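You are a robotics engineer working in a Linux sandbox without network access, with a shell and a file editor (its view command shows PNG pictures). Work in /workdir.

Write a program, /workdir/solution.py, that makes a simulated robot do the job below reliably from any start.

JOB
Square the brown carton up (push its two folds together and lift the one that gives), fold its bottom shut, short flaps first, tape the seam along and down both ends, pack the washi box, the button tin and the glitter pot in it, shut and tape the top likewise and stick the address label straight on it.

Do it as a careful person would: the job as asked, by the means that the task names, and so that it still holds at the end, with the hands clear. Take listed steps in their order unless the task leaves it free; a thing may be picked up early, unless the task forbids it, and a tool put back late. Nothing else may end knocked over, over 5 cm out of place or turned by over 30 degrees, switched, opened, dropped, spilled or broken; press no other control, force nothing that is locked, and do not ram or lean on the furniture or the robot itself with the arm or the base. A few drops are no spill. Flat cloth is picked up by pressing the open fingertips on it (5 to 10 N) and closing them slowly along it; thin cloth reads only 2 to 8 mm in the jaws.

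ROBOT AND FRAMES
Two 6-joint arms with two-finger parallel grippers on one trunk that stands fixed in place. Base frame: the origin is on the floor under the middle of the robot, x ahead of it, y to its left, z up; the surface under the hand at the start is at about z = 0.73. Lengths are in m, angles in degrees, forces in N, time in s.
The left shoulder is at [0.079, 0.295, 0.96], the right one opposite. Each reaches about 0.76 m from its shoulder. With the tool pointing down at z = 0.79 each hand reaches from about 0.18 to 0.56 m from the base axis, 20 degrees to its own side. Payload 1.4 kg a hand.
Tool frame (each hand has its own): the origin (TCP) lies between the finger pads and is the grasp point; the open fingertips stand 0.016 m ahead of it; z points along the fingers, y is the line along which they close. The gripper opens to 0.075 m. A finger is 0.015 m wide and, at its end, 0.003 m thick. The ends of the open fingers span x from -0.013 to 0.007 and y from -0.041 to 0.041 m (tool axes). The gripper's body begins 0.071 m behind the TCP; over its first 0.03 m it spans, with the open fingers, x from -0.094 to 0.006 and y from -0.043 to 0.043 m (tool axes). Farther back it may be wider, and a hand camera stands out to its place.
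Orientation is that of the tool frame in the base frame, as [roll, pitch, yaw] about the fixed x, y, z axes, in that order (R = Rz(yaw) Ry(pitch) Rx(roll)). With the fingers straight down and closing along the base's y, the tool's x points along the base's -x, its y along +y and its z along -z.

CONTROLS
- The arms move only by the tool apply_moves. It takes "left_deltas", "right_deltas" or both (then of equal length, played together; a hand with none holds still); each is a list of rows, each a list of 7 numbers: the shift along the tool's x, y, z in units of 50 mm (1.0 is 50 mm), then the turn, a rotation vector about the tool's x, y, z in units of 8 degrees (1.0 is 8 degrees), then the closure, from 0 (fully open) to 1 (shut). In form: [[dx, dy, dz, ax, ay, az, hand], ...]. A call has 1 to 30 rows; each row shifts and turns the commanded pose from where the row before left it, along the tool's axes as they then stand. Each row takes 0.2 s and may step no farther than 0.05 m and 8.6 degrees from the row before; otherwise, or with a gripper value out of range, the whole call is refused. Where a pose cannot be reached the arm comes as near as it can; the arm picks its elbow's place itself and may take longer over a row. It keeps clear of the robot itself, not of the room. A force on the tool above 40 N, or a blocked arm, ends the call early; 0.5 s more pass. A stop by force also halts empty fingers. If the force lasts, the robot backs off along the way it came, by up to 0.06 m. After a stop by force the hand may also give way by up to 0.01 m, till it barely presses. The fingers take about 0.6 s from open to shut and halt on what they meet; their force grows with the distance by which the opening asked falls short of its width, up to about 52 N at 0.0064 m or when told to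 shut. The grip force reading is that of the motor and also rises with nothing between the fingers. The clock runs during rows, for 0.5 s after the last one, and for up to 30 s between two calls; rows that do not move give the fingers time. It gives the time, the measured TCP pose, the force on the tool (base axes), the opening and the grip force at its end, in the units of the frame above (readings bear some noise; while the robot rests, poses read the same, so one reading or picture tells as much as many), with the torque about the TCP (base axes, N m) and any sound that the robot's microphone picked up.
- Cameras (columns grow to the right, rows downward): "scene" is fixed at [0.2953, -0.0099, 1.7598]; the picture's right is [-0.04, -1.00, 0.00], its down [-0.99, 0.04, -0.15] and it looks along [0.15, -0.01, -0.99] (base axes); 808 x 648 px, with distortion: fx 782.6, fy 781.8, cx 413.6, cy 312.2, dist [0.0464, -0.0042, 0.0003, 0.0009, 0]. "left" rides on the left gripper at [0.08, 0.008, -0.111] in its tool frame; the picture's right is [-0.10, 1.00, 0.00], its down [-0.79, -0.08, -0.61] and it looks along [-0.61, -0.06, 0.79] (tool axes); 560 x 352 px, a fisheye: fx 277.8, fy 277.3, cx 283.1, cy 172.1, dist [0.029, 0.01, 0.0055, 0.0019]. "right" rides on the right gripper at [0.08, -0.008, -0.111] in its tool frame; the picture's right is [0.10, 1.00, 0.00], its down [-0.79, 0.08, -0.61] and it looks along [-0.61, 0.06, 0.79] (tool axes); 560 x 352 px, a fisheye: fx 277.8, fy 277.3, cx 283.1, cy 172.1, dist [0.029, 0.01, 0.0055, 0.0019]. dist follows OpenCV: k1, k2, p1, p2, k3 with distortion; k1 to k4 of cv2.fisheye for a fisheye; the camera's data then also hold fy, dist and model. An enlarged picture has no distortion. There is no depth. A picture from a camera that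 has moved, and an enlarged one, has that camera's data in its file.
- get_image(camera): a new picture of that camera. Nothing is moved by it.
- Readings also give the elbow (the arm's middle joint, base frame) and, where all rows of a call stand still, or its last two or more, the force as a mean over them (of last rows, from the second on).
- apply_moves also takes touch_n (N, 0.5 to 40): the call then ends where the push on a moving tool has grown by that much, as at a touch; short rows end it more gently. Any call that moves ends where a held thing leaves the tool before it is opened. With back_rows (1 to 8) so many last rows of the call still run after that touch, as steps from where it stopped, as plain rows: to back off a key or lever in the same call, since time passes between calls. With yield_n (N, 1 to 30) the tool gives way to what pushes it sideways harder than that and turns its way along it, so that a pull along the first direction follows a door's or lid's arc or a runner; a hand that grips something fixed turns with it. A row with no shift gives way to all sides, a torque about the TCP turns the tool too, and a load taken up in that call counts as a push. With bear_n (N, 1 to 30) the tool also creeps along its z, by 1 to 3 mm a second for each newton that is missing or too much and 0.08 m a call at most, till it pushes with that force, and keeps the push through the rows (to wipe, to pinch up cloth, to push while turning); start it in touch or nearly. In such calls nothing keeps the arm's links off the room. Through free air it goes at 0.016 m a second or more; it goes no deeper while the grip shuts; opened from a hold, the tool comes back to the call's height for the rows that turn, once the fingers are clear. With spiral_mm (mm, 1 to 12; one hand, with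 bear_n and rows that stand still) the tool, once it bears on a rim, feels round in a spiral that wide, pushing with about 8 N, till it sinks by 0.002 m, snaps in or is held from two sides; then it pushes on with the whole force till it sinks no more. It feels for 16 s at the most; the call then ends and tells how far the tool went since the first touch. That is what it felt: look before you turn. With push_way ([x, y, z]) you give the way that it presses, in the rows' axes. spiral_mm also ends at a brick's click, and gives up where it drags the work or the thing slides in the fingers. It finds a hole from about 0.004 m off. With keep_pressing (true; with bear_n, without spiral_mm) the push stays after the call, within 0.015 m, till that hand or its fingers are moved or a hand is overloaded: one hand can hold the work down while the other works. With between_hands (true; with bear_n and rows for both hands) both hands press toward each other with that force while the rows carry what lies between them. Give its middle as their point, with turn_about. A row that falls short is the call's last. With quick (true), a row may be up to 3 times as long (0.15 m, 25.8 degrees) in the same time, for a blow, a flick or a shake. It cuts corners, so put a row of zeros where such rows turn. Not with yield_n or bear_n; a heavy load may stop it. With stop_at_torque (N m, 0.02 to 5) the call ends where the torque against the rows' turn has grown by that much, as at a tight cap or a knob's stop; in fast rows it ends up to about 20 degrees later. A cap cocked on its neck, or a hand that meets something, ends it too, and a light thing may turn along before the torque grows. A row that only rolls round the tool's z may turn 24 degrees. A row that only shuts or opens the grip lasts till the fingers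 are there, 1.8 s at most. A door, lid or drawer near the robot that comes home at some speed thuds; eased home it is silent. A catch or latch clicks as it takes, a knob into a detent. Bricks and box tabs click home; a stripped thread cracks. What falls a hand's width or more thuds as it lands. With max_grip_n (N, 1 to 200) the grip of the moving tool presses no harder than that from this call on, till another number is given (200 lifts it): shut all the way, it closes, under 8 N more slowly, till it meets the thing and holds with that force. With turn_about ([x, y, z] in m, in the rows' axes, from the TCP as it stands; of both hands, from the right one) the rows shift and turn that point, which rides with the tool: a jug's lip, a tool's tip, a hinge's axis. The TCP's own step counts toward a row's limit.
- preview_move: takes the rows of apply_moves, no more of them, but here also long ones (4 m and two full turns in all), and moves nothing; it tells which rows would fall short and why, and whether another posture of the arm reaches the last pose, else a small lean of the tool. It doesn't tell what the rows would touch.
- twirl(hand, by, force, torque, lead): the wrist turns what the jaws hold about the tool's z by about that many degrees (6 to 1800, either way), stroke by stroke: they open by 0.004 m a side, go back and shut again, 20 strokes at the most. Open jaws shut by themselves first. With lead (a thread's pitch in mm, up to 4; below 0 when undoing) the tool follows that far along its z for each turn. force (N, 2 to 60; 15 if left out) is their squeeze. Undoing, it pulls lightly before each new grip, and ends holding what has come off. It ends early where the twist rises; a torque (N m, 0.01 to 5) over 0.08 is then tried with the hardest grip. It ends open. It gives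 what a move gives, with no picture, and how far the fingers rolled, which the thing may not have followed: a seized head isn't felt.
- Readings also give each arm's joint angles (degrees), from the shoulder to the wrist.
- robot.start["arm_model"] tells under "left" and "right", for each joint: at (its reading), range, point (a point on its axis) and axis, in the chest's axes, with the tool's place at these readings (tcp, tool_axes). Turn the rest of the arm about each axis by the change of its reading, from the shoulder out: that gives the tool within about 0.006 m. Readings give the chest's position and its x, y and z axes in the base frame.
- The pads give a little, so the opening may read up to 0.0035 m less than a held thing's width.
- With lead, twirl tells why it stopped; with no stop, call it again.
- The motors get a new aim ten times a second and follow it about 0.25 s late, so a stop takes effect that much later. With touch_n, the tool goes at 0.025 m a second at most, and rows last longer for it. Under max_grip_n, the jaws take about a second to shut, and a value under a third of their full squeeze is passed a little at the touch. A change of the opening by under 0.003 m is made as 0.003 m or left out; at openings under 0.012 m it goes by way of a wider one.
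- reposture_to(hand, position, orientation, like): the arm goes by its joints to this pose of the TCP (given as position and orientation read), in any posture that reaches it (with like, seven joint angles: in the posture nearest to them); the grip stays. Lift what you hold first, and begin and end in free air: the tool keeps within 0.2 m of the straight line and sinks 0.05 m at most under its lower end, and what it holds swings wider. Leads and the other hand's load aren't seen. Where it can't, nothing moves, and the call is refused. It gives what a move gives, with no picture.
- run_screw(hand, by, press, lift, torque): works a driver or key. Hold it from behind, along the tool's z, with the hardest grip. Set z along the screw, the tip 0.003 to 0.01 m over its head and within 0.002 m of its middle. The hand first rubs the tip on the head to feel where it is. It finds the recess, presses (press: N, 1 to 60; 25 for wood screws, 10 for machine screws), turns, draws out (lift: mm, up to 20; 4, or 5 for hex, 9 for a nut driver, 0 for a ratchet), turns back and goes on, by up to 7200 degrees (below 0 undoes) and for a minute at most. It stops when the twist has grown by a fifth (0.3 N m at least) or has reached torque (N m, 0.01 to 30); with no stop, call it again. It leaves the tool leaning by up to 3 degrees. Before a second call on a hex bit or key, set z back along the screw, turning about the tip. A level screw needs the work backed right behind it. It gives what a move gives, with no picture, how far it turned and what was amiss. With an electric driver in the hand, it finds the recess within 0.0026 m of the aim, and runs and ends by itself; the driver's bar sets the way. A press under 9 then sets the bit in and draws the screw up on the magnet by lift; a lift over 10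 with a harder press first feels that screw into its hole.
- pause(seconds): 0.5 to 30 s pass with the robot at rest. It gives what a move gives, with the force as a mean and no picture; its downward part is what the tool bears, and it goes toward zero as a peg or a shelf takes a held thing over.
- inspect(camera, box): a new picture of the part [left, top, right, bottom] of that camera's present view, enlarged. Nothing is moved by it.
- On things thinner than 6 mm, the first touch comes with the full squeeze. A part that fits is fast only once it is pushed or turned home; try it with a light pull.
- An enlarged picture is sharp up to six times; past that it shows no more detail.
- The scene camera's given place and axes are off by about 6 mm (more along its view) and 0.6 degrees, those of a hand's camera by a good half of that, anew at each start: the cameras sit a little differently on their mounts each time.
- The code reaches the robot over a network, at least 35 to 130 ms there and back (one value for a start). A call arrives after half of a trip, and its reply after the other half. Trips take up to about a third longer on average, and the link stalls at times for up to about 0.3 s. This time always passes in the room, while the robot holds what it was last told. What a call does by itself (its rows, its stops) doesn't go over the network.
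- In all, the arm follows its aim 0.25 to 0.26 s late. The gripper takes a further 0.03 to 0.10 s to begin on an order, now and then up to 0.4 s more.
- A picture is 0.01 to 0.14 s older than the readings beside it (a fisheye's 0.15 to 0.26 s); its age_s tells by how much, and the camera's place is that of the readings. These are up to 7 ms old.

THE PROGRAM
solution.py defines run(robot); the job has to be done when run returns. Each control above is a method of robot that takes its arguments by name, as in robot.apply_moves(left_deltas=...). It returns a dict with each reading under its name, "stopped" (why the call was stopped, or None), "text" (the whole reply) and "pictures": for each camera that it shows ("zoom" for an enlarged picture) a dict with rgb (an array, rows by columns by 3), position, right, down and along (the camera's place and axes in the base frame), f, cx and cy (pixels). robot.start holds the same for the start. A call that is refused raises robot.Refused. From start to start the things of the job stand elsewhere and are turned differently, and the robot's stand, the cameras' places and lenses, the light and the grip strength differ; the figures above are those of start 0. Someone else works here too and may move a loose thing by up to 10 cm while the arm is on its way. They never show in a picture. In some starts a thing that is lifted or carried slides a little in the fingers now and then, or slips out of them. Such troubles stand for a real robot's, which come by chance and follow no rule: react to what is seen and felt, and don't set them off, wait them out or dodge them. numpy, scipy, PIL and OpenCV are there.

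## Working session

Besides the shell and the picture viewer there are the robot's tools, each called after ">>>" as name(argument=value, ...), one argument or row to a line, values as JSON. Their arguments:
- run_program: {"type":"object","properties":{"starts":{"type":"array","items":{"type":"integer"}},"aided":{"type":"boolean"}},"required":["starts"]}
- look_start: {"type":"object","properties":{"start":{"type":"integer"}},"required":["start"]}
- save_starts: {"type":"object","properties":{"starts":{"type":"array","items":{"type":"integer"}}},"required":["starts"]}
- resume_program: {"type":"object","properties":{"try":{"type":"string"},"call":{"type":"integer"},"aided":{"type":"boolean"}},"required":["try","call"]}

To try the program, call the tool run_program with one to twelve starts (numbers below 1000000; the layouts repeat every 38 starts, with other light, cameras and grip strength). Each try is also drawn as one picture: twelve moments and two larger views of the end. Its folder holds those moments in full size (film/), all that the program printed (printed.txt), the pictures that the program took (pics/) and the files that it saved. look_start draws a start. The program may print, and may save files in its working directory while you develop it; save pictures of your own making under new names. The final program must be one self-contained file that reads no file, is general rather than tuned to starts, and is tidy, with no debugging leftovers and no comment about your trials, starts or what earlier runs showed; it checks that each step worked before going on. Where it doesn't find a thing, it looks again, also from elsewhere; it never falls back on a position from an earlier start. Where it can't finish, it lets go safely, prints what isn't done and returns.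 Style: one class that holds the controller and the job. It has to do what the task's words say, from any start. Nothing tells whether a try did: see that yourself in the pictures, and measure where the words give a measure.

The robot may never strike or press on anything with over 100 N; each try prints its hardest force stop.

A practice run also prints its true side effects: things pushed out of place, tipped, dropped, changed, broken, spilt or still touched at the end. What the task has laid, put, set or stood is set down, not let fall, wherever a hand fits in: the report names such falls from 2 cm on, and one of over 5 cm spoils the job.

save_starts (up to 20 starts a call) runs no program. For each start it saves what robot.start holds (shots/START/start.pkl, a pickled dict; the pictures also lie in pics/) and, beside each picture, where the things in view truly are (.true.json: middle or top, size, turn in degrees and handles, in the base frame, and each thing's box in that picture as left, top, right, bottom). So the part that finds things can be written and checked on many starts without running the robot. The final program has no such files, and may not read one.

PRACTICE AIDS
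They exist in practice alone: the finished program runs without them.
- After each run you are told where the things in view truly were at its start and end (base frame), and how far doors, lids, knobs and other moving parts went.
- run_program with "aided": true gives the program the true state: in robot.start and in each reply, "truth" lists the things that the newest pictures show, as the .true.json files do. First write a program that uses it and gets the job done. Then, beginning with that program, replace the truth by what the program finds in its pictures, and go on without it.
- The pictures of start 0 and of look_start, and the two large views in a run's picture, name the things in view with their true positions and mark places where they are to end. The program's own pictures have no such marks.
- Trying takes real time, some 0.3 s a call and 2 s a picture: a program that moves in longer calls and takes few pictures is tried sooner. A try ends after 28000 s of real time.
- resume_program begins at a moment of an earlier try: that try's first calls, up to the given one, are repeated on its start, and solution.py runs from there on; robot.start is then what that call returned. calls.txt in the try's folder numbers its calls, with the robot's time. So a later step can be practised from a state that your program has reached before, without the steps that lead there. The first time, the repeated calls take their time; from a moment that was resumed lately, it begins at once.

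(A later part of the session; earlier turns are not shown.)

>>> run_program(
  starts=[118,138,141,144,148,149,134,143,115,116,119,120],
  aided=true,
)

```text
start 118: the program ran to its end; ended at 685 s after 324 calls; force stops 0; side effects: none; picture: runs/106_start118/film.png
truly, at the start (base frame, m): brown carton middle [0.491, -0.227, 0.732], turned -67.0 degrees; washi box middle [0.673, 0.046, 0.75], turned 78.0 degrees; brown carton inside top [0.452, -0.243, 0.813], turned -67.0 degrees; button tin middle [0.582, 0.015, 0.752], turned 91.0 degrees; glitter pot middle [0.596, 0.104, 0.761], turned 81.0 degrees; address label middle [0.474, 0.078, 0.811], turned 81.0 degrees; brown carton left bottom flap middle [0.401, -0.232, 0.738], turned to 0.0 degrees (shut 90.0, open 0.0); brown carton front bottom flap middle [0.409, -0.262, 0.732], turned to 0.0 degrees (shut 90.0, open 0.0); brown carton left wall middle [0.479, -0.199, 0.738], turned to 2.0 degrees (shut 90.0, open 0.0); label feeder middle [0.448, 0.082, 0.773], turned 81.0 degrees; brown carton left top flap middle [0.557, -0.166, 0.738], turned to 0.0 degrees (shut 90.0, open 0.0); brown carton front top flap middle [0.573, -0.192, 0.732], turned to 0.0 degrees (shut 90.0, open 0.0); brown carton back bottom flap middle [0.471, -0.409, 0.741], turned to 0.0 degrees (shut 90.0, open 0.0); brown carton back wall middle [0.553, -0.374, 0.741], turned to 178.0 degrees (shut 90.0, open 0.0); card mat middle [0.545, 0.067, 0.733], turned 81.0 degrees; brown carton back top flap middle [0.635, -0.34, 0.741], turned to 0.0 degrees (shut 90.0, open 0.0)
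truly, at the end (base frame, m): brown carton middle [0.346, -0.227, 0.858], turned -87.0 degrees; washi box middle [0.673, 0.046, 0.75], turned 78.0 degrees; brown carton inside top [0.428, -0.222, 0.901], turned -87.0 degrees; button tin middle [0.582, 0.015, 0.752], turned 91.0 degrees; glitter pot middle [0.596, 0.104, 0.761], turned 81.0 degrees; address label middle [0.474, 0.078, 0.811], turned 81.0 degrees; label feeder middle [0.448, 0.082, 0.773], turned 81.0 degrees
truly, parts that move: brown carton left bottom flap turns from 90 (shut) to 0 (open) degrees: 0 at the start, 0 to 100.7 on the way, 85.9 at the end; brown carton front bottom flap turns from 90 (shut) to 0 (open) degrees: 0 at the start, -0.9 to 90.3 on the way, 51.8 at the end; brown carton left wall turns from 90 (shut) to 0 (open) degrees: 2 at the start, 2 to 135 on the way, 91.7 at the end; brown carton left top flap turns from 90 (shut) to 0 (open) degrees: 0 at the start, -0.9 to 0.1 on the way, -0.6 at the end; brown carton front top flap turns from 90 (shut) to 0 (open) degrees: 0 at the start, -1.2 to 18.8 on the way, 8.5 at the end; brown carton back bottom flap turns from 90 (shut) to 0 (open) degrees: 0 at the start, -22.3 to 28.2 on the way, 12.8 at the end; brown carton back wall turns from 90 (shut) to 0 (open) degrees: 178 at the start, 45 to 178 on the way, 88.3 at the end; brown carton back top flap turns from 90 (shut) to 0 (open) degrees: 0 at the start, -3.4 to 13.1 on the way, -1.3 at the end
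STOP folding the long flaps did not work

start 138: the program ran to its end; ended at 1839 s after 914 calls; force stops 1, the hardest at 40 N; side effects: none; picture: runs/106_start138/film.png
truly, at the start (base frame, m): brown carton middle [0.402, -0.185, 0.732], turned -92.0 degrees; washi box middle [0.672, 0.053, 0.75], turned 57.0 degrees; brown carton inside top [0.36, -0.184, 0.813], turned -92.0 degrees; button tin middle [0.576, 0.057, 0.752], turned 70.0 degrees; glitter pot middle [0.621, 0.135, 0.761], turned 60.0 degrees; address label middle [0.497, 0.155, 0.811], turned 60.0 degrees; brown carton front bottom flap middle [0.313, -0.182, 0.732], turned to 0.0 degrees (shut 90.0, open 0.0); brown carton left bottom flap middle [0.318, -0.152, 0.738], turned to 0.0 degrees (shut 90.0, open 0.0); brown carton left wall middle [0.403, -0.155, 0.738], turned to 2.0 degrees (shut 90.0, open 0.0); label feeder middle [0.475, 0.168, 0.773], turned 60.0 degrees; brown carton back bottom flap middle [0.308, -0.342, 0.741], turned to 0.0 degrees (shut 90.0, open 0.0); brown carton back wall middle [0.396, -0.345, 0.741], turned to 178.0 degrees (shut 90.0, open 0.0); brown carton left top flap middle [0.488, -0.158, 0.738], turned to 0.0 degrees (shut 90.0, open 0.0); brown carton front top flap middle [0.491, -0.188, 0.732], turned to 0.0 degrees (shut 90.0, open 0.0); brown carton back top flap middle [0.485, -0.348, 0.741], turned to 0.0 degrees (shut 90.0, open 0.0); card mat middle [0.56, 0.118, 0.733], turned 60.0 degrees
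truly, at the end (base frame, m): brown carton middle [0.52, -0.192, 0.78], turned -92.0 degrees; washi box middle [0.466, -0.171, 0.75], turned 89.0 degrees; brown carton inside top [0.438, -0.19, 0.738], turned -92.0 degrees; glitter pot middle [0.397, -0.196, 0.759], turned 71.0 degrees; address label middle [0.401, -0.193, 0.83], turned -2.0 degrees; label feeder middle [0.475, 0.168, 0.773], turned 60.0 degrees
truly, parts that move: brown carton front bottom flap turns from 90 (shut) to 0 (open) degrees: 0 at the start, -1.5 to 90.3 on the way, 90 at the end; brown carton left bottom flap turns from 90 (shut) to 0 (open) degrees: 0 at the start, 0 to 129.2 on the way, 89.7 at the end; brown carton left wall turns from 90 (shut) to 0 (open) degrees: 2 at the start, 2 to 135 on the way, 88.8 at the end; brown carton back bottom flap turns from 90 (shut) to 0 (open) degrees: 0 at the start, -19.6 to 90.3 on the way, 90 at the end; brown carton back wall turns from 90 (shut) to 0 (open) degrees: 178 at the start, 45 to 178 on the way, 91.2 at the end; brown carton left top flap turns from 90 (shut) to 0 (open) degrees: 0 at the start, 0 to 113.6 on the way, 89.9 at the end; brown carton front top flap turns from 90 (shut) to 0 (open) degrees: 0 at the start, -20.9 to 90.3 on the way, 90.1 at the end; brown carton back top flap turns from 90 (shut) to 0 (open) degrees: 0 at the start, -1.5 to 90.3 on the way, 90.2 at the end

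start 141: the program ran to its end; ended at 1835 s after 882 calls; force stops 0; side effects: none; picture: runs/106_start141/film.png
truly, at the start (base frame, m): brown carton middle [0.496, -0.191, 0.732], turned -81.0 degrees; washi box middle [0.71, 0.138, 0.75], turned 107.0 degrees; brown carton inside top [0.455, -0.198, 0.813], turned -81.0 degrees; button tin middle [0.646, 0.067, 0.752], turned 120.0 degrees; glitter pot middle [0.615, 0.151, 0.761], turned 110.0 degrees; address label middle [0.521, 0.069, 0.811], turned 110.0 degrees; brown carton left bottom flap middle [0.408, -0.176, 0.738], turned to 0.0 degrees (shut 90.0, open 0.0); brown carton front bottom flap middle [0.409, -0.206, 0.732], turned to 0.0 degrees (shut 90.0, open 0.0); label feeder middle [0.496, 0.06, 0.773], turned 110.0 degrees; brown carton left wall middle [0.491, -0.162, 0.738], turned to 2.0 degrees (shut 90.0, open 0.0); brown carton back bottom flap middle [0.435, -0.364, 0.741], turned to 0.0 degrees (shut 90.0, open 0.0); brown carton right bottom flap middle [0.444, -0.393, 0.735], turned to -0.0 degrees (shut 90.0, open 0.0); brown carton back wall middle [0.522, -0.349, 0.741], turned to 178.0 degrees (shut 90.0, open 0.0); brown carton left top flap middle [0.575, -0.148, 0.738], turned to 0.0 degrees (shut 90.0, open 0.0); brown carton front top flap middle [0.584, -0.177, 0.732], turned to 0.0 degrees (shut 90.0, open 0.0); brown carton right wall middle [0.527, -0.379, 0.735], turned to 2.0 degrees (shut 90.0, open 0.0)
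truly, at the end (base frame, m): brown carton middle [0.531, -0.192, 0.78], turned -88.0 degrees; washi box middle [0.473, -0.162, 0.751], turned -90.0 degrees; address label middle [0.414, -0.199, 0.83], turned 178.0 degrees; label feeder middle [0.496, 0.059, 0.773], turned 110.0 degrees
truly, parts that move: brown carton left bottom flap turns from 90 (shut) to 0 (open) degrees: 0 at the start, 0 to 133.4 on the way, 89.7 at the end; brown carton front bottom flap turns from 90 (shut) to 0 (open) degrees: 0 at the start, -1.4 to 90.3 on the way, 90 at the end; brown carton left wall turns from 90 (shut) to 0 (open) degrees: 2 at the start, 2 to 135 on the way, 89.5 at the end; brown carton back bottom flap turns from 90 (shut) to 0 (open) degrees: 0 at the start, -20.9 to 90.3 on the way, 90 at the end; brown carton right bottom flap turns from 90 (shut) to 0 (open) degrees: -0 at the start, -0 to 116.9 on the way, 89.7 at the end; brown carton back wall turns from 90 (shut) to 0 (open) degrees: 178 at the start, 45 to 178 on the way, 90.5 at the end; brown carton left top flap turns from 90 (shut) to 0 (open) degrees: 0 at the start, 0 to 115.1 on the way, 89.9 at the end; brown carton front top flap turns from 90 (shut) to 0 (open) degrees: 0 at the start, -11.5 to 90.3 on the way, 90.2 at the end

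start 144: the program ran to its end; ended at 694 s after 352 calls; force stops 0; side effects: none; picture: runs/106_start144/film.png
truly, at the start (base frame, m): brown carton middle [0.487, -0.066, 0.732], turned -109.0 degrees; washi box middle [0.624, 0.29, 0.75], turned 108.0 degrees; brown carton inside top [0.447, -0.052, 0.813], turned -109.0 degrees; button tin middle [0.561, 0.218, 0.752], turned 121.0 degrees; glitter pot middle [0.528, 0.302, 0.761], turned 111.0 degrees; address label middle [0.436, 0.217, 0.811], turned 111.0 degrees; label feeder middle [0.412, 0.208, 0.773], turned 111.0 degrees; brown carton back bottom flap middle [0.351, -0.189, 0.741], turned to 0.0 degrees (shut 90.0, open 0.0); card mat middle [0.503, 0.243, 0.733], turned 111.0 degrees; brown carton front bottom flap middle [0.403, -0.037, 0.732], turned to 0.0 degrees (shut 90.0, open 0.0); brown carton left bottom flap middle [0.416, -0.01, 0.738], turned to 0.0 degrees (shut 90.0, open 0.0); brown carton back wall middle [0.436, -0.217, 0.741], turned to 178.0 degrees (shut 90.0, open 0.0); brown carton left wall middle [0.496, -0.037, 0.738], turned to 2.0 degrees (shut 90.0, open 0.0); brown carton back top flap middle [0.52, -0.246, 0.741], turned to 0.0 degrees (shut 90.0, open 0.0); brown carton front top flap middle [0.571, -0.094, 0.732], turned to 0.0 degrees (shut 90.0, open 0.0); brown carton left top flap middle [0.577, -0.064, 0.738], turned to 0.0 degrees (shut 90.0, open 0.0)
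truly, at the end (base frame, m): brown carton middle [0.365, -0.344, 0.78], turned 93.0 degrees; washi box middle [0.653, 0.423, 0.744], turned 80.0 degrees; brown carton inside top [0.447, -0.34, 0.738], turned 93.0 degrees; button tin middle [0.561, 0.218, 0.752], turned 121.0 degrees; glitter pot middle [0.528, 0.302, 0.761], turned 111.0 degrees; address label middle [0.436, 0.217, 0.811], turned 111.0 degrees; label feeder middle [0.411, 0.208, 0.773], turned 111.0 degrees; card mat middle [0.503, 0.243, 0.733], turned 111.0 degrees
truly, parts that move: brown carton back bottom flap turns from 90 (shut) to 0 (open) degrees: 0 at the start, -20 to 90.3 on the way, 90.3 at the end; brown carton front bottom flap turns from 90 (shut) to 0 (open) degrees: 0 at the start, -2.3 to 90.3 on the way, 90.3 at the end; brown carton left bottom flap turns from 90 (shut) to 0 (open) degrees: 0 at the start, 0 to 127.2 on the way, 90 at the end; brown carton back wall turns from 90 (shut) to 0 (open) degrees: 178 at the start, 45 to 178 on the way, 89.9 at the end; brown carton left wall turns from 90 (shut) to 0 (open) degrees: 2 at the start, 2 to 135 on the way, 90.1 at the end; brown carton back top flap turns from 90 (shut) to 0 (open) degrees: 0 at the start, -3.5 to 8 on the way, -0.8 at the end; brown carton front top flap turns from 90 (shut) to 0 (open) degrees: 0 at the start, -2.5 to 5.4 on the way, 1.2 at the end; brown carton left top flap turns from 90 (shut) to 0 (open) degrees: 0 at the start, 0 to 0.4 on the way, 0.4 at the end
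STOP the washi box is out of reach

start 148: the program ran to its end; ended at 1585 s after 784 calls; force stops 1, the hardest at 40 N; side effects: none; picture: runs/106_start148/film.png
truly, at the start (base frame, m): brown carton middle [0.463, -0.236, 0.732], turned -88.0 degrees; washi box middle [0.615, 0.149, 0.75], turned 87.0 degrees; brown carton inside top [0.421, -0.238, 0.813], turned -88.0 degrees; button tin middle [0.53, 0.104, 0.752], turned 100.0 degrees; glitter pot middle [0.53, 0.194, 0.761], turned 90.0 degrees; address label middle [0.413, 0.15, 0.811], turned 90.0 degrees; label feeder middle [0.387, 0.15, 0.773], turned 90.0 degrees; card mat middle [0.485, 0.149, 0.733], turned 90.0 degrees; brown carton left bottom flap middle [0.377, -0.209, 0.738], turned to 0.0 degrees (shut 90.0, open 0.0); brown carton front bottom flap middle [0.375, -0.239, 0.732], turned to 0.0 degrees (shut 90.0, open 0.0); brown carton left wall middle [0.462, -0.206, 0.738], turned to 2.0 degrees (shut 90.0, open 0.0); brown carton back bottom flap middle [0.38, -0.399, 0.741], turned to 0.0 degrees (shut 90.0, open 0.0); brown carton left top flap middle [0.547, -0.203, 0.738], turned to 0.0 degrees (shut 90.0, open 0.0); brown carton front top flap middle [0.552, -0.233, 0.732], turned to 0.0 degrees (shut 90.0, open 0.0); brown carton back wall middle [0.469, -0.396, 0.741], turned to 178.0 degrees (shut 90.0, open 0.0); brown carton back top flap middle [0.558, -0.393, 0.741], turned to 0.0 degrees (shut 90.0, open 0.0)
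truly, at the end (base frame, m): brown carton middle [0.417, -0.241, 0.78], turned 107.0 degrees; washi box middle [0.483, -0.262, 0.751], turned -70.0 degrees; brown carton inside top [0.495, -0.217, 0.738], turned 107.0 degrees; button tin middle [0.442, -0.146, 0.753], turned 136.0 degrees; glitter pot middle [0.499, -0.159, 0.762], turned 122.0 degrees; address label middle [0.413, 0.149, 0.811], turned 90.0 degrees; label feeder middle [0.387, 0.15, 0.773], turned 90.0 degrees; card mat middle [0.485, 0.149, 0.733], turned 90.0 degrees
truly, parts that move: brown carton left bottom flap turns from 90 (shut) to 0 (open) degrees: 0 at the start, 0 to 114.6 on the way, 89.7 at the end; brown carton front bottom flap turns from 90 (shut) to 0 (open) degrees: 0 at the start, -4.3 to 90.3 on the way, 90 at the end; brown carton left wall turns from 90 (shut) to 0 (open) degrees: 2 at the start, 2 to 135 on the way, 90 at the end; brown carton back bottom flap turns from 90 (shut) to 0 (open) degrees: 0 at the start, -19.5 to 90.3 on the way, 90 at the end; brown carton left top flap turns from 90 (shut) to 0 (open) degrees: 0 at the start, -1.8 to 130.5 on the way, 70.9 at the end; brown carton front top flap turns from 90 (shut) to 0 (open) degrees: 0 at the start, -20.9 to 1.7 on the way, -6.2 at the end; brown carton back wall turns from 90 (shut) to 0 (open) degrees: 178 at the start, 45 to 178 on the way, 90 at the end; brown carton back top flap turns from 90 (shut) to 0 (open) degrees: 0 at the start, -7.7 to 13 on the way, -3.9 at the end
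STOP folding the short flaps did not work

start 149: the program ran to its end; ended at 1493 s after 720 calls; force stops 0; side effects: none; picture: runs/106_start149/film.png
truly, at the start (base frame, m): brown carton middle [0.433, -0.107, 0.732], turned -63.0 degrees; washi box middle [0.671, 0.209, 0.75], turned 91.0 degrees; brown carton inside top [0.396, -0.126, 0.813], turned -63.0 degrees; button tin middle [0.59, 0.157, 0.752], turned 104.0 degrees; glitter pot middle [0.583, 0.247, 0.761], turned 94.0 degrees; address label middle [0.47, 0.194, 0.811], turned 94.0 degrees; label feeder middle [0.444, 0.192, 0.773], turned 94.0 degrees; brown carton left bottom flap middle [0.344, -0.118, 0.738], turned to 0.0 degrees (shut 90.0, open 0.0); brown carton front bottom flap middle [0.354, -0.147, 0.732], turned to 0.0 degrees (shut 90.0, open 0.0); brown carton left wall middle [0.42, -0.08, 0.738], turned to 2.0 degrees (shut 90.0, open 0.0); brown carton left top flap middle [0.496, -0.042, 0.738], turned to 0.0 degrees (shut 90.0, open 0.0); brown carton front top flap middle [0.513, -0.067, 0.732], turned to 0.0 degrees (shut 90.0, open 0.0); card mat middle [0.541, 0.199, 0.733], turned 94.0 degrees; brown carton back bottom flap middle [0.426, -0.29, 0.741], turned to 0.0 degrees (shut 90.0, open 0.0); brown carton back wall middle [0.505, -0.25, 0.741], turned to 178.0 degrees (shut 90.0, open 0.0); brown carton back top flap middle [0.585, -0.21, 0.741], turned to 0.0 degrees (shut 90.0, open 0.0)
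truly, at the end (base frame, m): brown carton middle [0.496, -0.086, 0.78], turned -37.0 degrees; washi box middle [0.638, 0.202, 0.75], turned 113.0 degrees; brown carton inside top [0.448, -0.151, 0.738], turned -37.0 degrees; address label middle [0.442, -0.187, 0.83], turned 51.0 degrees; label feeder middle [0.444, 0.192, 0.773], turned 94.0 degrees; card mat middle [0.542, 0.199, 0.733], turned 94.0 degrees
truly, parts that move: brown carton left bottom flap turns from 90 (shut) to 0 (open) degrees: 0 at the start, 0 to 130.5 on the way, 89.7 at the end; brown carton front bottom flap turns from 90 (shut) to 0 (open) degrees: 0 at the start, -2.5 to 90.3 on the way, 90 at the end; brown carton left wall turns from 90 (shut) to 0 (open) degrees: 2 at the start, 2 to 135 on the way, 88.2 at the end; brown carton left top flap turns from 90 (shut) to 0 (open) degrees: 0 at the start, 0 to 112.6 on the way, 89.9 at the end; brown carton front top flap turns from 90 (shut) to 0 (open) degrees: 0 at the start, -20.7 to 90.3 on the way, 90.2 at the end; brown carton back bottom flap turns from 90 (shut) to 0 (open) degrees: 0 at the start, -19.5 to 90.3 on the way, 90 at the end; brown carton back wall turns from 90 (shut) to 0 (open) degrees: 178 at the start, 45 to 178 on the way, 91.8 at the end; brown carton back top flap turns from 90 (shut) to 0 (open) degrees: 0 at the start, -5.3 to 90.3 on the way, 90.2 at the end

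start 134: the program ran to its end; ended at 1500 s after 747 calls; force stops 1, the hardest at 47 N; side effects: none; picture: runs/106_start134/film.png
truly, at the start (base frame, m): brown carton middle [0.414, -0.196, 0.732], turned -73.0 degrees; washi box middle [0.435, 0.305, 0.75], turned -173.0 degrees; brown carton inside top [0.374, -0.208, 0.813], turned -73.0 degrees; button tin middle [0.494, 0.23, 0.752], turned -160.0 degrees; glitter pot middle [0.406, 0.214, 0.761], turned -170.0 degrees; address label middle [0.47, 0.107, 0.811], turned -170.0 degrees; brown carton left bottom flap middle [0.324, -0.192, 0.738], turned to 0.0 degrees (shut 90.0, open 0.0); brown carton front bottom flap middle [0.329, -0.221, 0.732], turned to 0.0 degrees (shut 90.0, open 0.0); brown carton left wall middle [0.405, -0.167, 0.738], turned to 2.0 degrees (shut 90.0, open 0.0); label feeder middle [0.475, 0.081, 0.773], turned -170.0 degrees; brown carton left top flap middle [0.487, -0.143, 0.738], turned to 0.0 degrees (shut 90.0, open 0.0); brown carton front top flap middle [0.499, -0.171, 0.732], turned to 0.0 degrees (shut 90.0, open 0.0); card mat middle [0.458, 0.178, 0.733], turned -170.0 degrees; brown carton back bottom flap middle [0.375, -0.375, 0.741], turned to 0.0 degrees (shut 90.0, open 0.0); brown carton back wall middle [0.46, -0.349, 0.741], turned to 178.0 degrees (shut 90.0, open 0.0); brown carton right bottom flap middle [0.387, -0.402, 0.735], turned to -0.0 degrees (shut 90.0, open 0.0)
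truly, at the end (base frame, m): brown carton middle [0.513, -0.159, 0.78], turned -67.0 degrees; glitter pot middle [0.412, -0.195, 0.758], turned 71.0 degrees; address label middle [0.469, -0.172, 0.83], turned -158.0 degrees; card mat middle [0.458, 0.178, 0.733], turned -170.0 degrees; label feeder middle [0.475, 0.081, 0.773], turned -170.0 degrees
truly, parts that move: brown carton left bottom flap turns from 90 (shut) to 0 (open) degrees: 0 at the start, 0 to 124.9 on the way, 89.7 at the end; brown carton front bottom flap turns from 90 (shut) to 0 (open) degrees: 0 at the start, -1.4 to 90.3 on the way, 90 at the end; brown carton left wall turns from 90 (shut) to 0 (open) degrees: 2 at the start, 2 to 135 on the way, 89.2 at the end; brown carton left top flap turns from 90 (shut) to 0 (open) degrees: 0 at the start, -0.4 to 114.7 on the way, 90 at the end; brown carton front top flap turns from 90 (shut) to 0 (open) degrees: 0 at the start, -5.6 to 90.3 on the way, 90.3 at the end; brown carton back bottom flap turns from 90 (shut) to 0 (open) degrees: 0 at the start, -17.7 to 90.3 on the way, 90 at the end; brown carton back wall turns from 90 (shut) to 0 (open) degrees: 178 at the start, 45 to 178 on the way, 90.8 at the end; brown carton right bottom flap turns from 90 (shut) to 0 (open) degrees: -0 at the start, -0.1 to 125.7 on the way, 89.7 at the end

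start 143: the program ran to its end; ended at 2332 s after 1148 calls; force stops 4, the hardest at 42 N; side effects: none; picture: runs/106_start143/film.png
truly, at the start (base frame, m): brown carton middle [0.422, -0.149, 0.732], turned -57.0 degrees; washi box middle [0.42, 0.312, 0.75], turned -168.0 degrees; brown carton inside top [0.387, -0.172, 0.813], turned -57.0 degrees; button tin middle [0.485, 0.241, 0.752], turned -155.0 degrees; glitter pot middle [0.398, 0.219, 0.761], turned -165.0 degrees; address label middle [0.471, 0.117, 0.811], turned -165.0 degrees; brown carton left bottom flap middle [0.334, -0.171, 0.738], turned to 0.0 degrees (shut 90.0, open 0.0); brown carton left wall middle [0.405, -0.124, 0.738], turned to 2.0 degrees (shut 90.0, open 0.0); brown carton front bottom flap middle [0.348, -0.198, 0.732], turned to 0.0 degrees (shut 90.0, open 0.0); label feeder middle [0.477, 0.092, 0.773], turned -165.0 degrees; card mat middle [0.453, 0.187, 0.733], turned -165.0 degrees; brown carton left top flap middle [0.476, -0.077, 0.738], turned to 0.0 degrees (shut 90.0, open 0.0); brown carton front top flap middle [0.496, -0.1, 0.732], turned to 0.0 degrees (shut 90.0, open 0.0); brown carton back bottom flap middle [0.436, -0.332, 0.741], turned to 0.0 degrees (shut 90.0, open 0.0); brown carton back wall middle [0.51, -0.283, 0.741], turned to 178.0 degrees (shut 90.0, open 0.0); brown carton back top flap middle [0.584, -0.234, 0.741], turned to 0.0 degrees (shut 90.0, open 0.0)
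truly, at the end (base frame, m): brown carton middle [0.534, -0.166, 0.78], turned -73.0 degrees; glitter pot middle [0.436, -0.184, 0.758], turned -9.0 degrees; address label middle [0.494, -0.176, 0.83], turned -164.0 degrees; card mat middle [0.453, 0.187, 0.733], turned -166.0 degrees; label feeder middle [0.478, 0.092, 0.773], turned -166.0 degrees
truly, parts that move: brown carton left bottom flap turns from 90 (shut) to 0 (open) degrees: 0 at the start, 0 to 134.1 on the way, 89.7 at the end; brown carton left wall turns from 90 (shut) to 0 (open) degrees: 2 at the start, 2 to 135 on the way, 91.1 at the end; brown carton front bottom flap turns from 90 (shut) to 0 (open) degrees: 0 at the start, -1.5 to 90.3 on the way, 90 at the end; brown carton left top flap turns from 90 (shut) to 0 (open) degrees: 0 at the start, -0.3 to 111.4 on the way, 90 at the end; brown carton front top flap turns from 90 (shut) to 0 (open) degrees: 0 at the start, -20.8 to 90.3 on the way, 90.3 at the end; brown carton back bottom flap turns from 90 (shut) to 0 (open) degrees: 0 at the start, -20.5 to 90.7 on the way, 90 at the end; brown carton back wall turns from 90 (shut) to 0 (open) degrees: 178 at the start, 45 to 178 on the way, 88.9 at the end; brown carton back top flap turns from 90 (shut) to 0 (open) degrees: 0 at the start, -5.6 to 90.3 on the way, 90.2 at the end

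start 115: the program ran to its end; ended at 1396 s after 676 calls; force stops 0; side effects: none; picture: runs/106_start115/film.png
truly, at the start (base frame, m): brown carton middle [0.34, -0.098, 0.732], turned -87.0 degrees; washi box middle [0.506, 0.154, 0.75], turned 65.0 degrees; brown carton inside top [0.298, -0.1, 0.813], turned -87.0 degrees; button tin middle [0.411, 0.144, 0.752], turned 78.0 degrees; glitter pot middle [0.445, 0.228, 0.761], turned 68.0 degrees; address label middle [0.319, 0.23, 0.811], turned 68.0 degrees; label feeder middle [0.295, 0.24, 0.773], turned 68.0 degrees; brown carton left wall middle [0.338, -0.067, 0.738], turned to 2.0 degrees (shut 90.0, open 0.0); card mat middle [0.386, 0.203, 0.733], turned 68.0 degrees; brown carton left bottom flap middle [0.253, -0.073, 0.738], turned to 0.0 degrees (shut 90.0, open 0.0); brown carton front bottom flap middle [0.251, -0.103, 0.732], turned to 0.0 degrees (shut 90.0, open 0.0); brown carton left top flap middle [0.423, -0.062, 0.738], turned to 0.0 degrees (shut 90.0, open 0.0); brown carton front top flap middle [0.429, -0.092, 0.732], turned to 0.0 degrees (shut 90.0, open 0.0); brown carton back wall middle [0.349, -0.257, 0.741], turned to 178.0 degrees (shut 90.0, open 0.0); brown carton back bottom flap middle [0.261, -0.262, 0.741], turned to 0.0 degrees (shut 90.0, open 0.0); brown carton back top flap middle [0.438, -0.252, 0.741], turned to 0.0 degrees (shut 90.0, open 0.0)
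truly, at the end (base frame, m): brown carton middle [0.507, -0.149, 0.78], turned -88.0 degrees; glitter pot middle [0.392, -0.146, 0.759], turned 21.0 degrees; address label middle [0.388, -0.16, 0.83], turned 1.0 degrees; label feeder middle [0.295, 0.24, 0.773], turned 68.0 degrees; card mat middle [0.386, 0.203, 0.733], turned 68.0 degrees
truly, parts that move: brown carton left wall turns from 90 (shut) to 0 (open) degrees: 2 at the start, 2 to 135 on the way, 90 at the end; brown carton left bottom flap turns from 90 (shut) to 0 (open) degrees: 0 at the start, 0 to 125.2 on the way, 89.7 at the end; brown carton front bottom flap turns from 90 (shut) to 0 (open) degrees: 0 at the start, -2.9 to 90.3 on the way, 90 at the end; brown carton left top flap turns from 90 (shut) to 0 (open) degrees: 0 at the start, 0 to 113.1 on the way, 89.9 at the end; brown carton front top flap turns from 90 (shut) to 0 (open) degrees: 0 at the start, -5.4 to 90.3 on the way, 90.1 at the end; brown carton back wall turns from 90 (shut) to 0 (open) degrees: 178 at the start, 45 to 178 on the way, 90 at the end; brown carton back bottom flap turns from 90 (shut) to 0 (open) degrees: 0 at the start, -19.2 to 90.3 on the way, 90 at the end; brown carton back top flap turns from 90 (shut) to 0 (open) degrees: 0 at the start, -7.4 to 90.3 on the way, 90.2 at the end

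start 116: the program ran to its end; ended at 1453 s after 704 calls; force stops 0; side effects: none; picture: runs/106_start116/film.png
truly, at the start (base frame, m): washi box middle [0.45, 0.092, 0.75], turned -80.0 degrees; brown carton inside top [0.459, -0.191, 0.813], turned -79.0 degrees; button tin middle [0.523, 0.155, 0.752], turned -67.0 degrees; glitter pot middle [0.543, 0.067, 0.761], turned -77.0 degrees; address label middle [0.647, 0.137, 0.811], turned -77.0 degrees; brown carton left bottom flap middle [0.411, -0.17, 0.738], turned to 0.0 degrees (shut 90.0, open 0.0); brown carton front bottom flap middle [0.413, -0.2, 0.732], turned to 0.0 degrees (shut 90.0, open 0.0); brown carton left wall middle [0.494, -0.153, 0.738], turned to 2.0 degrees (shut 90.0, open 0.0); brown carton back bottom flap middle [0.444, -0.357, 0.741], turned to 0.0 degrees (shut 90.0, open 0.0); brown carton left top flap middle [0.578, -0.137, 0.738], turned to 0.0 degrees (shut 90.0, open 0.0); brown carton front top flap middle [0.587, -0.165, 0.732], turned to 0.0 degrees (shut 90.0, open 0.0); brown carton back wall middle [0.531, -0.339, 0.741], turned to 178.0 degrees (shut 90.0, open 0.0); card mat middle [0.577, 0.121, 0.733], turned -77.0 degrees; brown carton back top flap middle [0.618, -0.322, 0.741], turned to 0.0 degrees (shut 90.0, open 0.0)
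truly, at the end (base frame, m): brown carton middle [0.54, -0.11, 0.78], turned -61.0 degrees; glitter pot middle [0.438, -0.155, 0.759], turned 145.0 degrees; address label middle [0.437, -0.167, 0.83], turned -152.0 degrees
truly, parts that move: brown carton left bottom flap turns from 90 (shut) to 0 (open) degrees: 0 at the start, 0 to 128.8 on the way, 89.7 at the end; brown carton front bottom flap turns from 90 (shut) to 0 (open) degrees: 0 at the start, -1.5 to 90.3 on the way, 90 at the end; brown carton left wall turns from 90 (shut) to 0 (open) degrees: 2 at the start, 2 to 135 on the way, 89.6 at the end; brown carton back bottom flap turns from 90 (shut) to 0 (open) degrees: 0 at the start, -12.6 to 90.3 on the way, 90 at the end; brown carton left top flap turns from 90 (shut) to 0 (open) degrees: 0 at the start, -0.1 to 115 on the way, 89.9 at the end; brown carton front top flap turns from 90 (shut) to 0 (open) degrees: 0 at the start, -5.8 to 90.3 on the way, 90.2 at the end; brown carton back wall turns from 90 (shut) to 0 (open) degrees: 178 at the start, 45 to 178 on the way, 90.4 at the end; brown carton back top flap turns from 90 (shut) to 0 (open) degrees: 0 at the start, -10 to 90.3 on the way, 90.2 at the end

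start 119: the program ran to its end; ended at 1479 s after 725 calls; force stops 0; side effects: none; picture: runs/106_start119/film.png
truly, at the start (base frame, m): brown carton middle [0.417, -0.164, 0.732], turned -106.0 degrees; washi box middle [0.311, 0.07, 0.75], turned -56.0 degrees; brown carton inside top [0.377, -0.153, 0.813], turned -106.0 degrees; button tin middle [0.353, 0.157, 0.752], turned -43.0 degrees; glitter pot middle [0.406, 0.084, 0.761], turned -53.0 degrees; address label middle [0.473, 0.19, 0.811], turned -53.0 degrees; brown carton left bottom flap middle [0.343, -0.112, 0.738], turned to 0.0 degrees (shut 90.0, open 0.0); brown carton front bottom flap middle [0.332, -0.14, 0.732], turned to 0.0 degrees (shut 90.0, open 0.0); brown carton left wall middle [0.425, -0.135, 0.738], turned to 2.0 degrees (shut 90.0, open 0.0); card mat middle [0.416, 0.147, 0.733], turned -53.0 degrees; brown carton back bottom flap middle [0.288, -0.294, 0.741], turned to 0.0 degrees (shut 90.0, open 0.0); label feeder middle [0.494, 0.206, 0.773], turned -53.0 degrees; brown carton left top flap middle [0.507, -0.158, 0.738], turned to 0.0 degrees (shut 90.0, open 0.0); brown carton back wall middle [0.374, -0.318, 0.741], turned to 178.0 degrees (shut 90.0, open 0.0); brown carton right bottom flap middle [0.284, -0.324, 0.735], turned to -0.0 degrees (shut 90.0, open 0.0); brown carton front top flap middle [0.503, -0.188, 0.732], turned to 0.0 degrees (shut 90.0, open 0.0)
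truly, at the end (base frame, m): brown carton middle [0.507, -0.13, 0.78], turned -60.0 degrees; washi box middle [0.444, -0.127, 0.751], turned -56.0 degrees; brown carton inside top [0.437, -0.171, 0.738], turned -60.0 degrees; button tin middle [0.482, -0.207, 0.753], turned -94.0 degrees; glitter pot middle [0.404, -0.171, 0.761], turned -96.0 degrees; address label middle [0.411, -0.181, 0.83], turned -144.0 degrees; label feeder middle [0.494, 0.206, 0.773], turned -53.0 degrees; card mat middle [0.416, 0.147, 0.733], turned -53.0 degrees
truly, parts that move: brown carton left bottom flap turns from 90 (shut) to 0 (open) degrees: 0 at the start, 0 to 122.4 on the way, 89.7 at the end; brown carton front bottom flap turns from 90 (shut) to 0 (open) degrees: 0 at the start, -1.5 to 90.3 on the way, 90 at the end; brown carton left wall turns from 90 (shut) to 0 (open) degrees: 2 at the start, 2 to 135 on the way, 89.5 at the end; brown carton back bottom flap turns from 90 (shut) to 0 (open) degrees: 0 at the start, -15.2 to 90.3 on the way, 90 at the end; brown carton left top flap turns from 90 (shut) to 0 (open) degrees: 0 at the start, -0.6 to 114.4 on the way, 89.9 at the end; brown carton back wall turns from 90 (shut) to 0 (open) degrees: 178 at the start, 45 to 178 on the way, 90.5 at the end; brown carton right bottom flap turns from 90 (shut) to 0 (open) degrees: -0 at the start, -0 to 123.3 on the way, 89.7 at the end; brown carton front top flap turns from 90 (shut) to 0 (open) degrees: 0 at the start, -8.3 to 90.3 on the way, 90.2 at the end

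start 120: the program ran to its end; ended at 441 s after 302 calls; force stops 1, the hardest at 46 N; side effects: swap carton back bottom is still touched; picture: runs/106_start120/film.png
truly, at the start (base frame, m): washi box middle [0.489, 0.069, 0.75], turned 1.0 degrees; brown carton inside top [0.435, -0.102, 0.813], turned -88.0 degrees; button tin middle [0.438, 0.15, 0.752], turned 14.0 degrees; glitter pot middle [0.528, 0.156, 0.761], turned 4.0 degrees; address label middle [0.475, 0.27, 0.811], turned 4.0 degrees; brown carton left bottom flap middle [0.391, -0.074, 0.738], turned to 0.0 degrees (shut 90.0, open 0.0); brown carton front bottom flap middle [0.388, -0.104, 0.732], turned to 0.0 degrees (shut 90.0, open 0.0); brown carton left wall middle [0.476, -0.07, 0.738], turned to 2.0 degrees (shut 90.0, open 0.0); card mat middle [0.48, 0.198, 0.733], turned 4.0 degrees; brown carton back bottom flap middle [0.395, -0.264, 0.741], turned to 0.0 degrees (shut 90.0, open 0.0); label feeder middle [0.473, 0.296, 0.773], turned 4.0 degrees; brown carton back wall middle [0.483, -0.26, 0.741], turned to 178.0 degrees (shut 90.0, open 0.0); brown carton left top flap middle [0.56, -0.067, 0.738], turned to 0.0 degrees (shut 90.0, open 0.0); brown carton front top flap middle [0.566, -0.097, 0.732], turned to 0.0 degrees (shut 90.0, open 0.0); brown carton back top flap middle [0.572, -0.257, 0.741], turned to 0.0 degrees (shut 90.0, open 0.0)
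truly, at the end (base frame, m): brown carton middle [0.314, -0.169, 0.831], turned -44.0 degrees; washi box middle [0.489, 0.069, 0.75], turned 1.0 degrees; brown carton inside top [0.262, -0.244, 0.84], turned -44.0 degrees; button tin middle [0.438, 0.15, 0.752], turned 14.0 degrees; glitter pot middle [0.528, 0.156, 0.761], turned 4.0 degrees; address label middle [0.475, 0.27, 0.811], turned 4.0 degrees; label feeder middle [0.473, 0.296, 0.773], turned 4.0 degrees; card mat middle [0.48, 0.198, 0.733], turned 4.0 degrees; brown carton back bottom flap middle [0.229, -0.33, 0.796], turned to 0.3 degrees (shut 90.0, open 0.0); brown carton back wall middle [0.311, -0.332, 0.831], turned to 110.4 degrees (shut 90.0, open 0.0); brown carton left bottom flap middle [0.193, -0.211, 0.894], turned to 0.1 degrees (shut 90.0, open 0.0)
truly, parts that move: brown carton left bottom flap turns from 90 (shut) to 0 (open) degrees: 0 at the start, -0.1 to 0.2 on the way, 0.1 at the end; brown carton front bottom flap turns from 90 (shut) to 0 (open) degrees: 0 at the start, 0 to 0.6 on the way, 0.6 at the end; brown carton left wall turns from 90 (shut) to 0 (open) degrees: 2 at the start, 2 to 135 on the way, 69.6 at the end; brown carton back bottom flap turns from 90 (shut) to 0 (open) degrees: 0 at the start, 0 to 0.4 on the way, 0.3 at the end; brown carton back wall turns from 90 (shut) to 0 (open) degrees: 178 at the start, 45 to 178 on the way, 110.4 at the end; brown carton left top flap turns from 90 (shut) to 0 (open) degrees: 0 at the start, -0.3 to 0.1 on the way, 0.1 at the end; brown carton front top flap turns from 90 (shut) to 0 (open) degrees: 0 at the start, 0 to 1.2 on the way, 1.2 at the end; brown carton back top flap turns from 90 (shut) to 0 (open) degrees: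 0 at the start, -0.7 to 0.2 on the way, -0.6 at the end
STOP standing the carton up did not work
```

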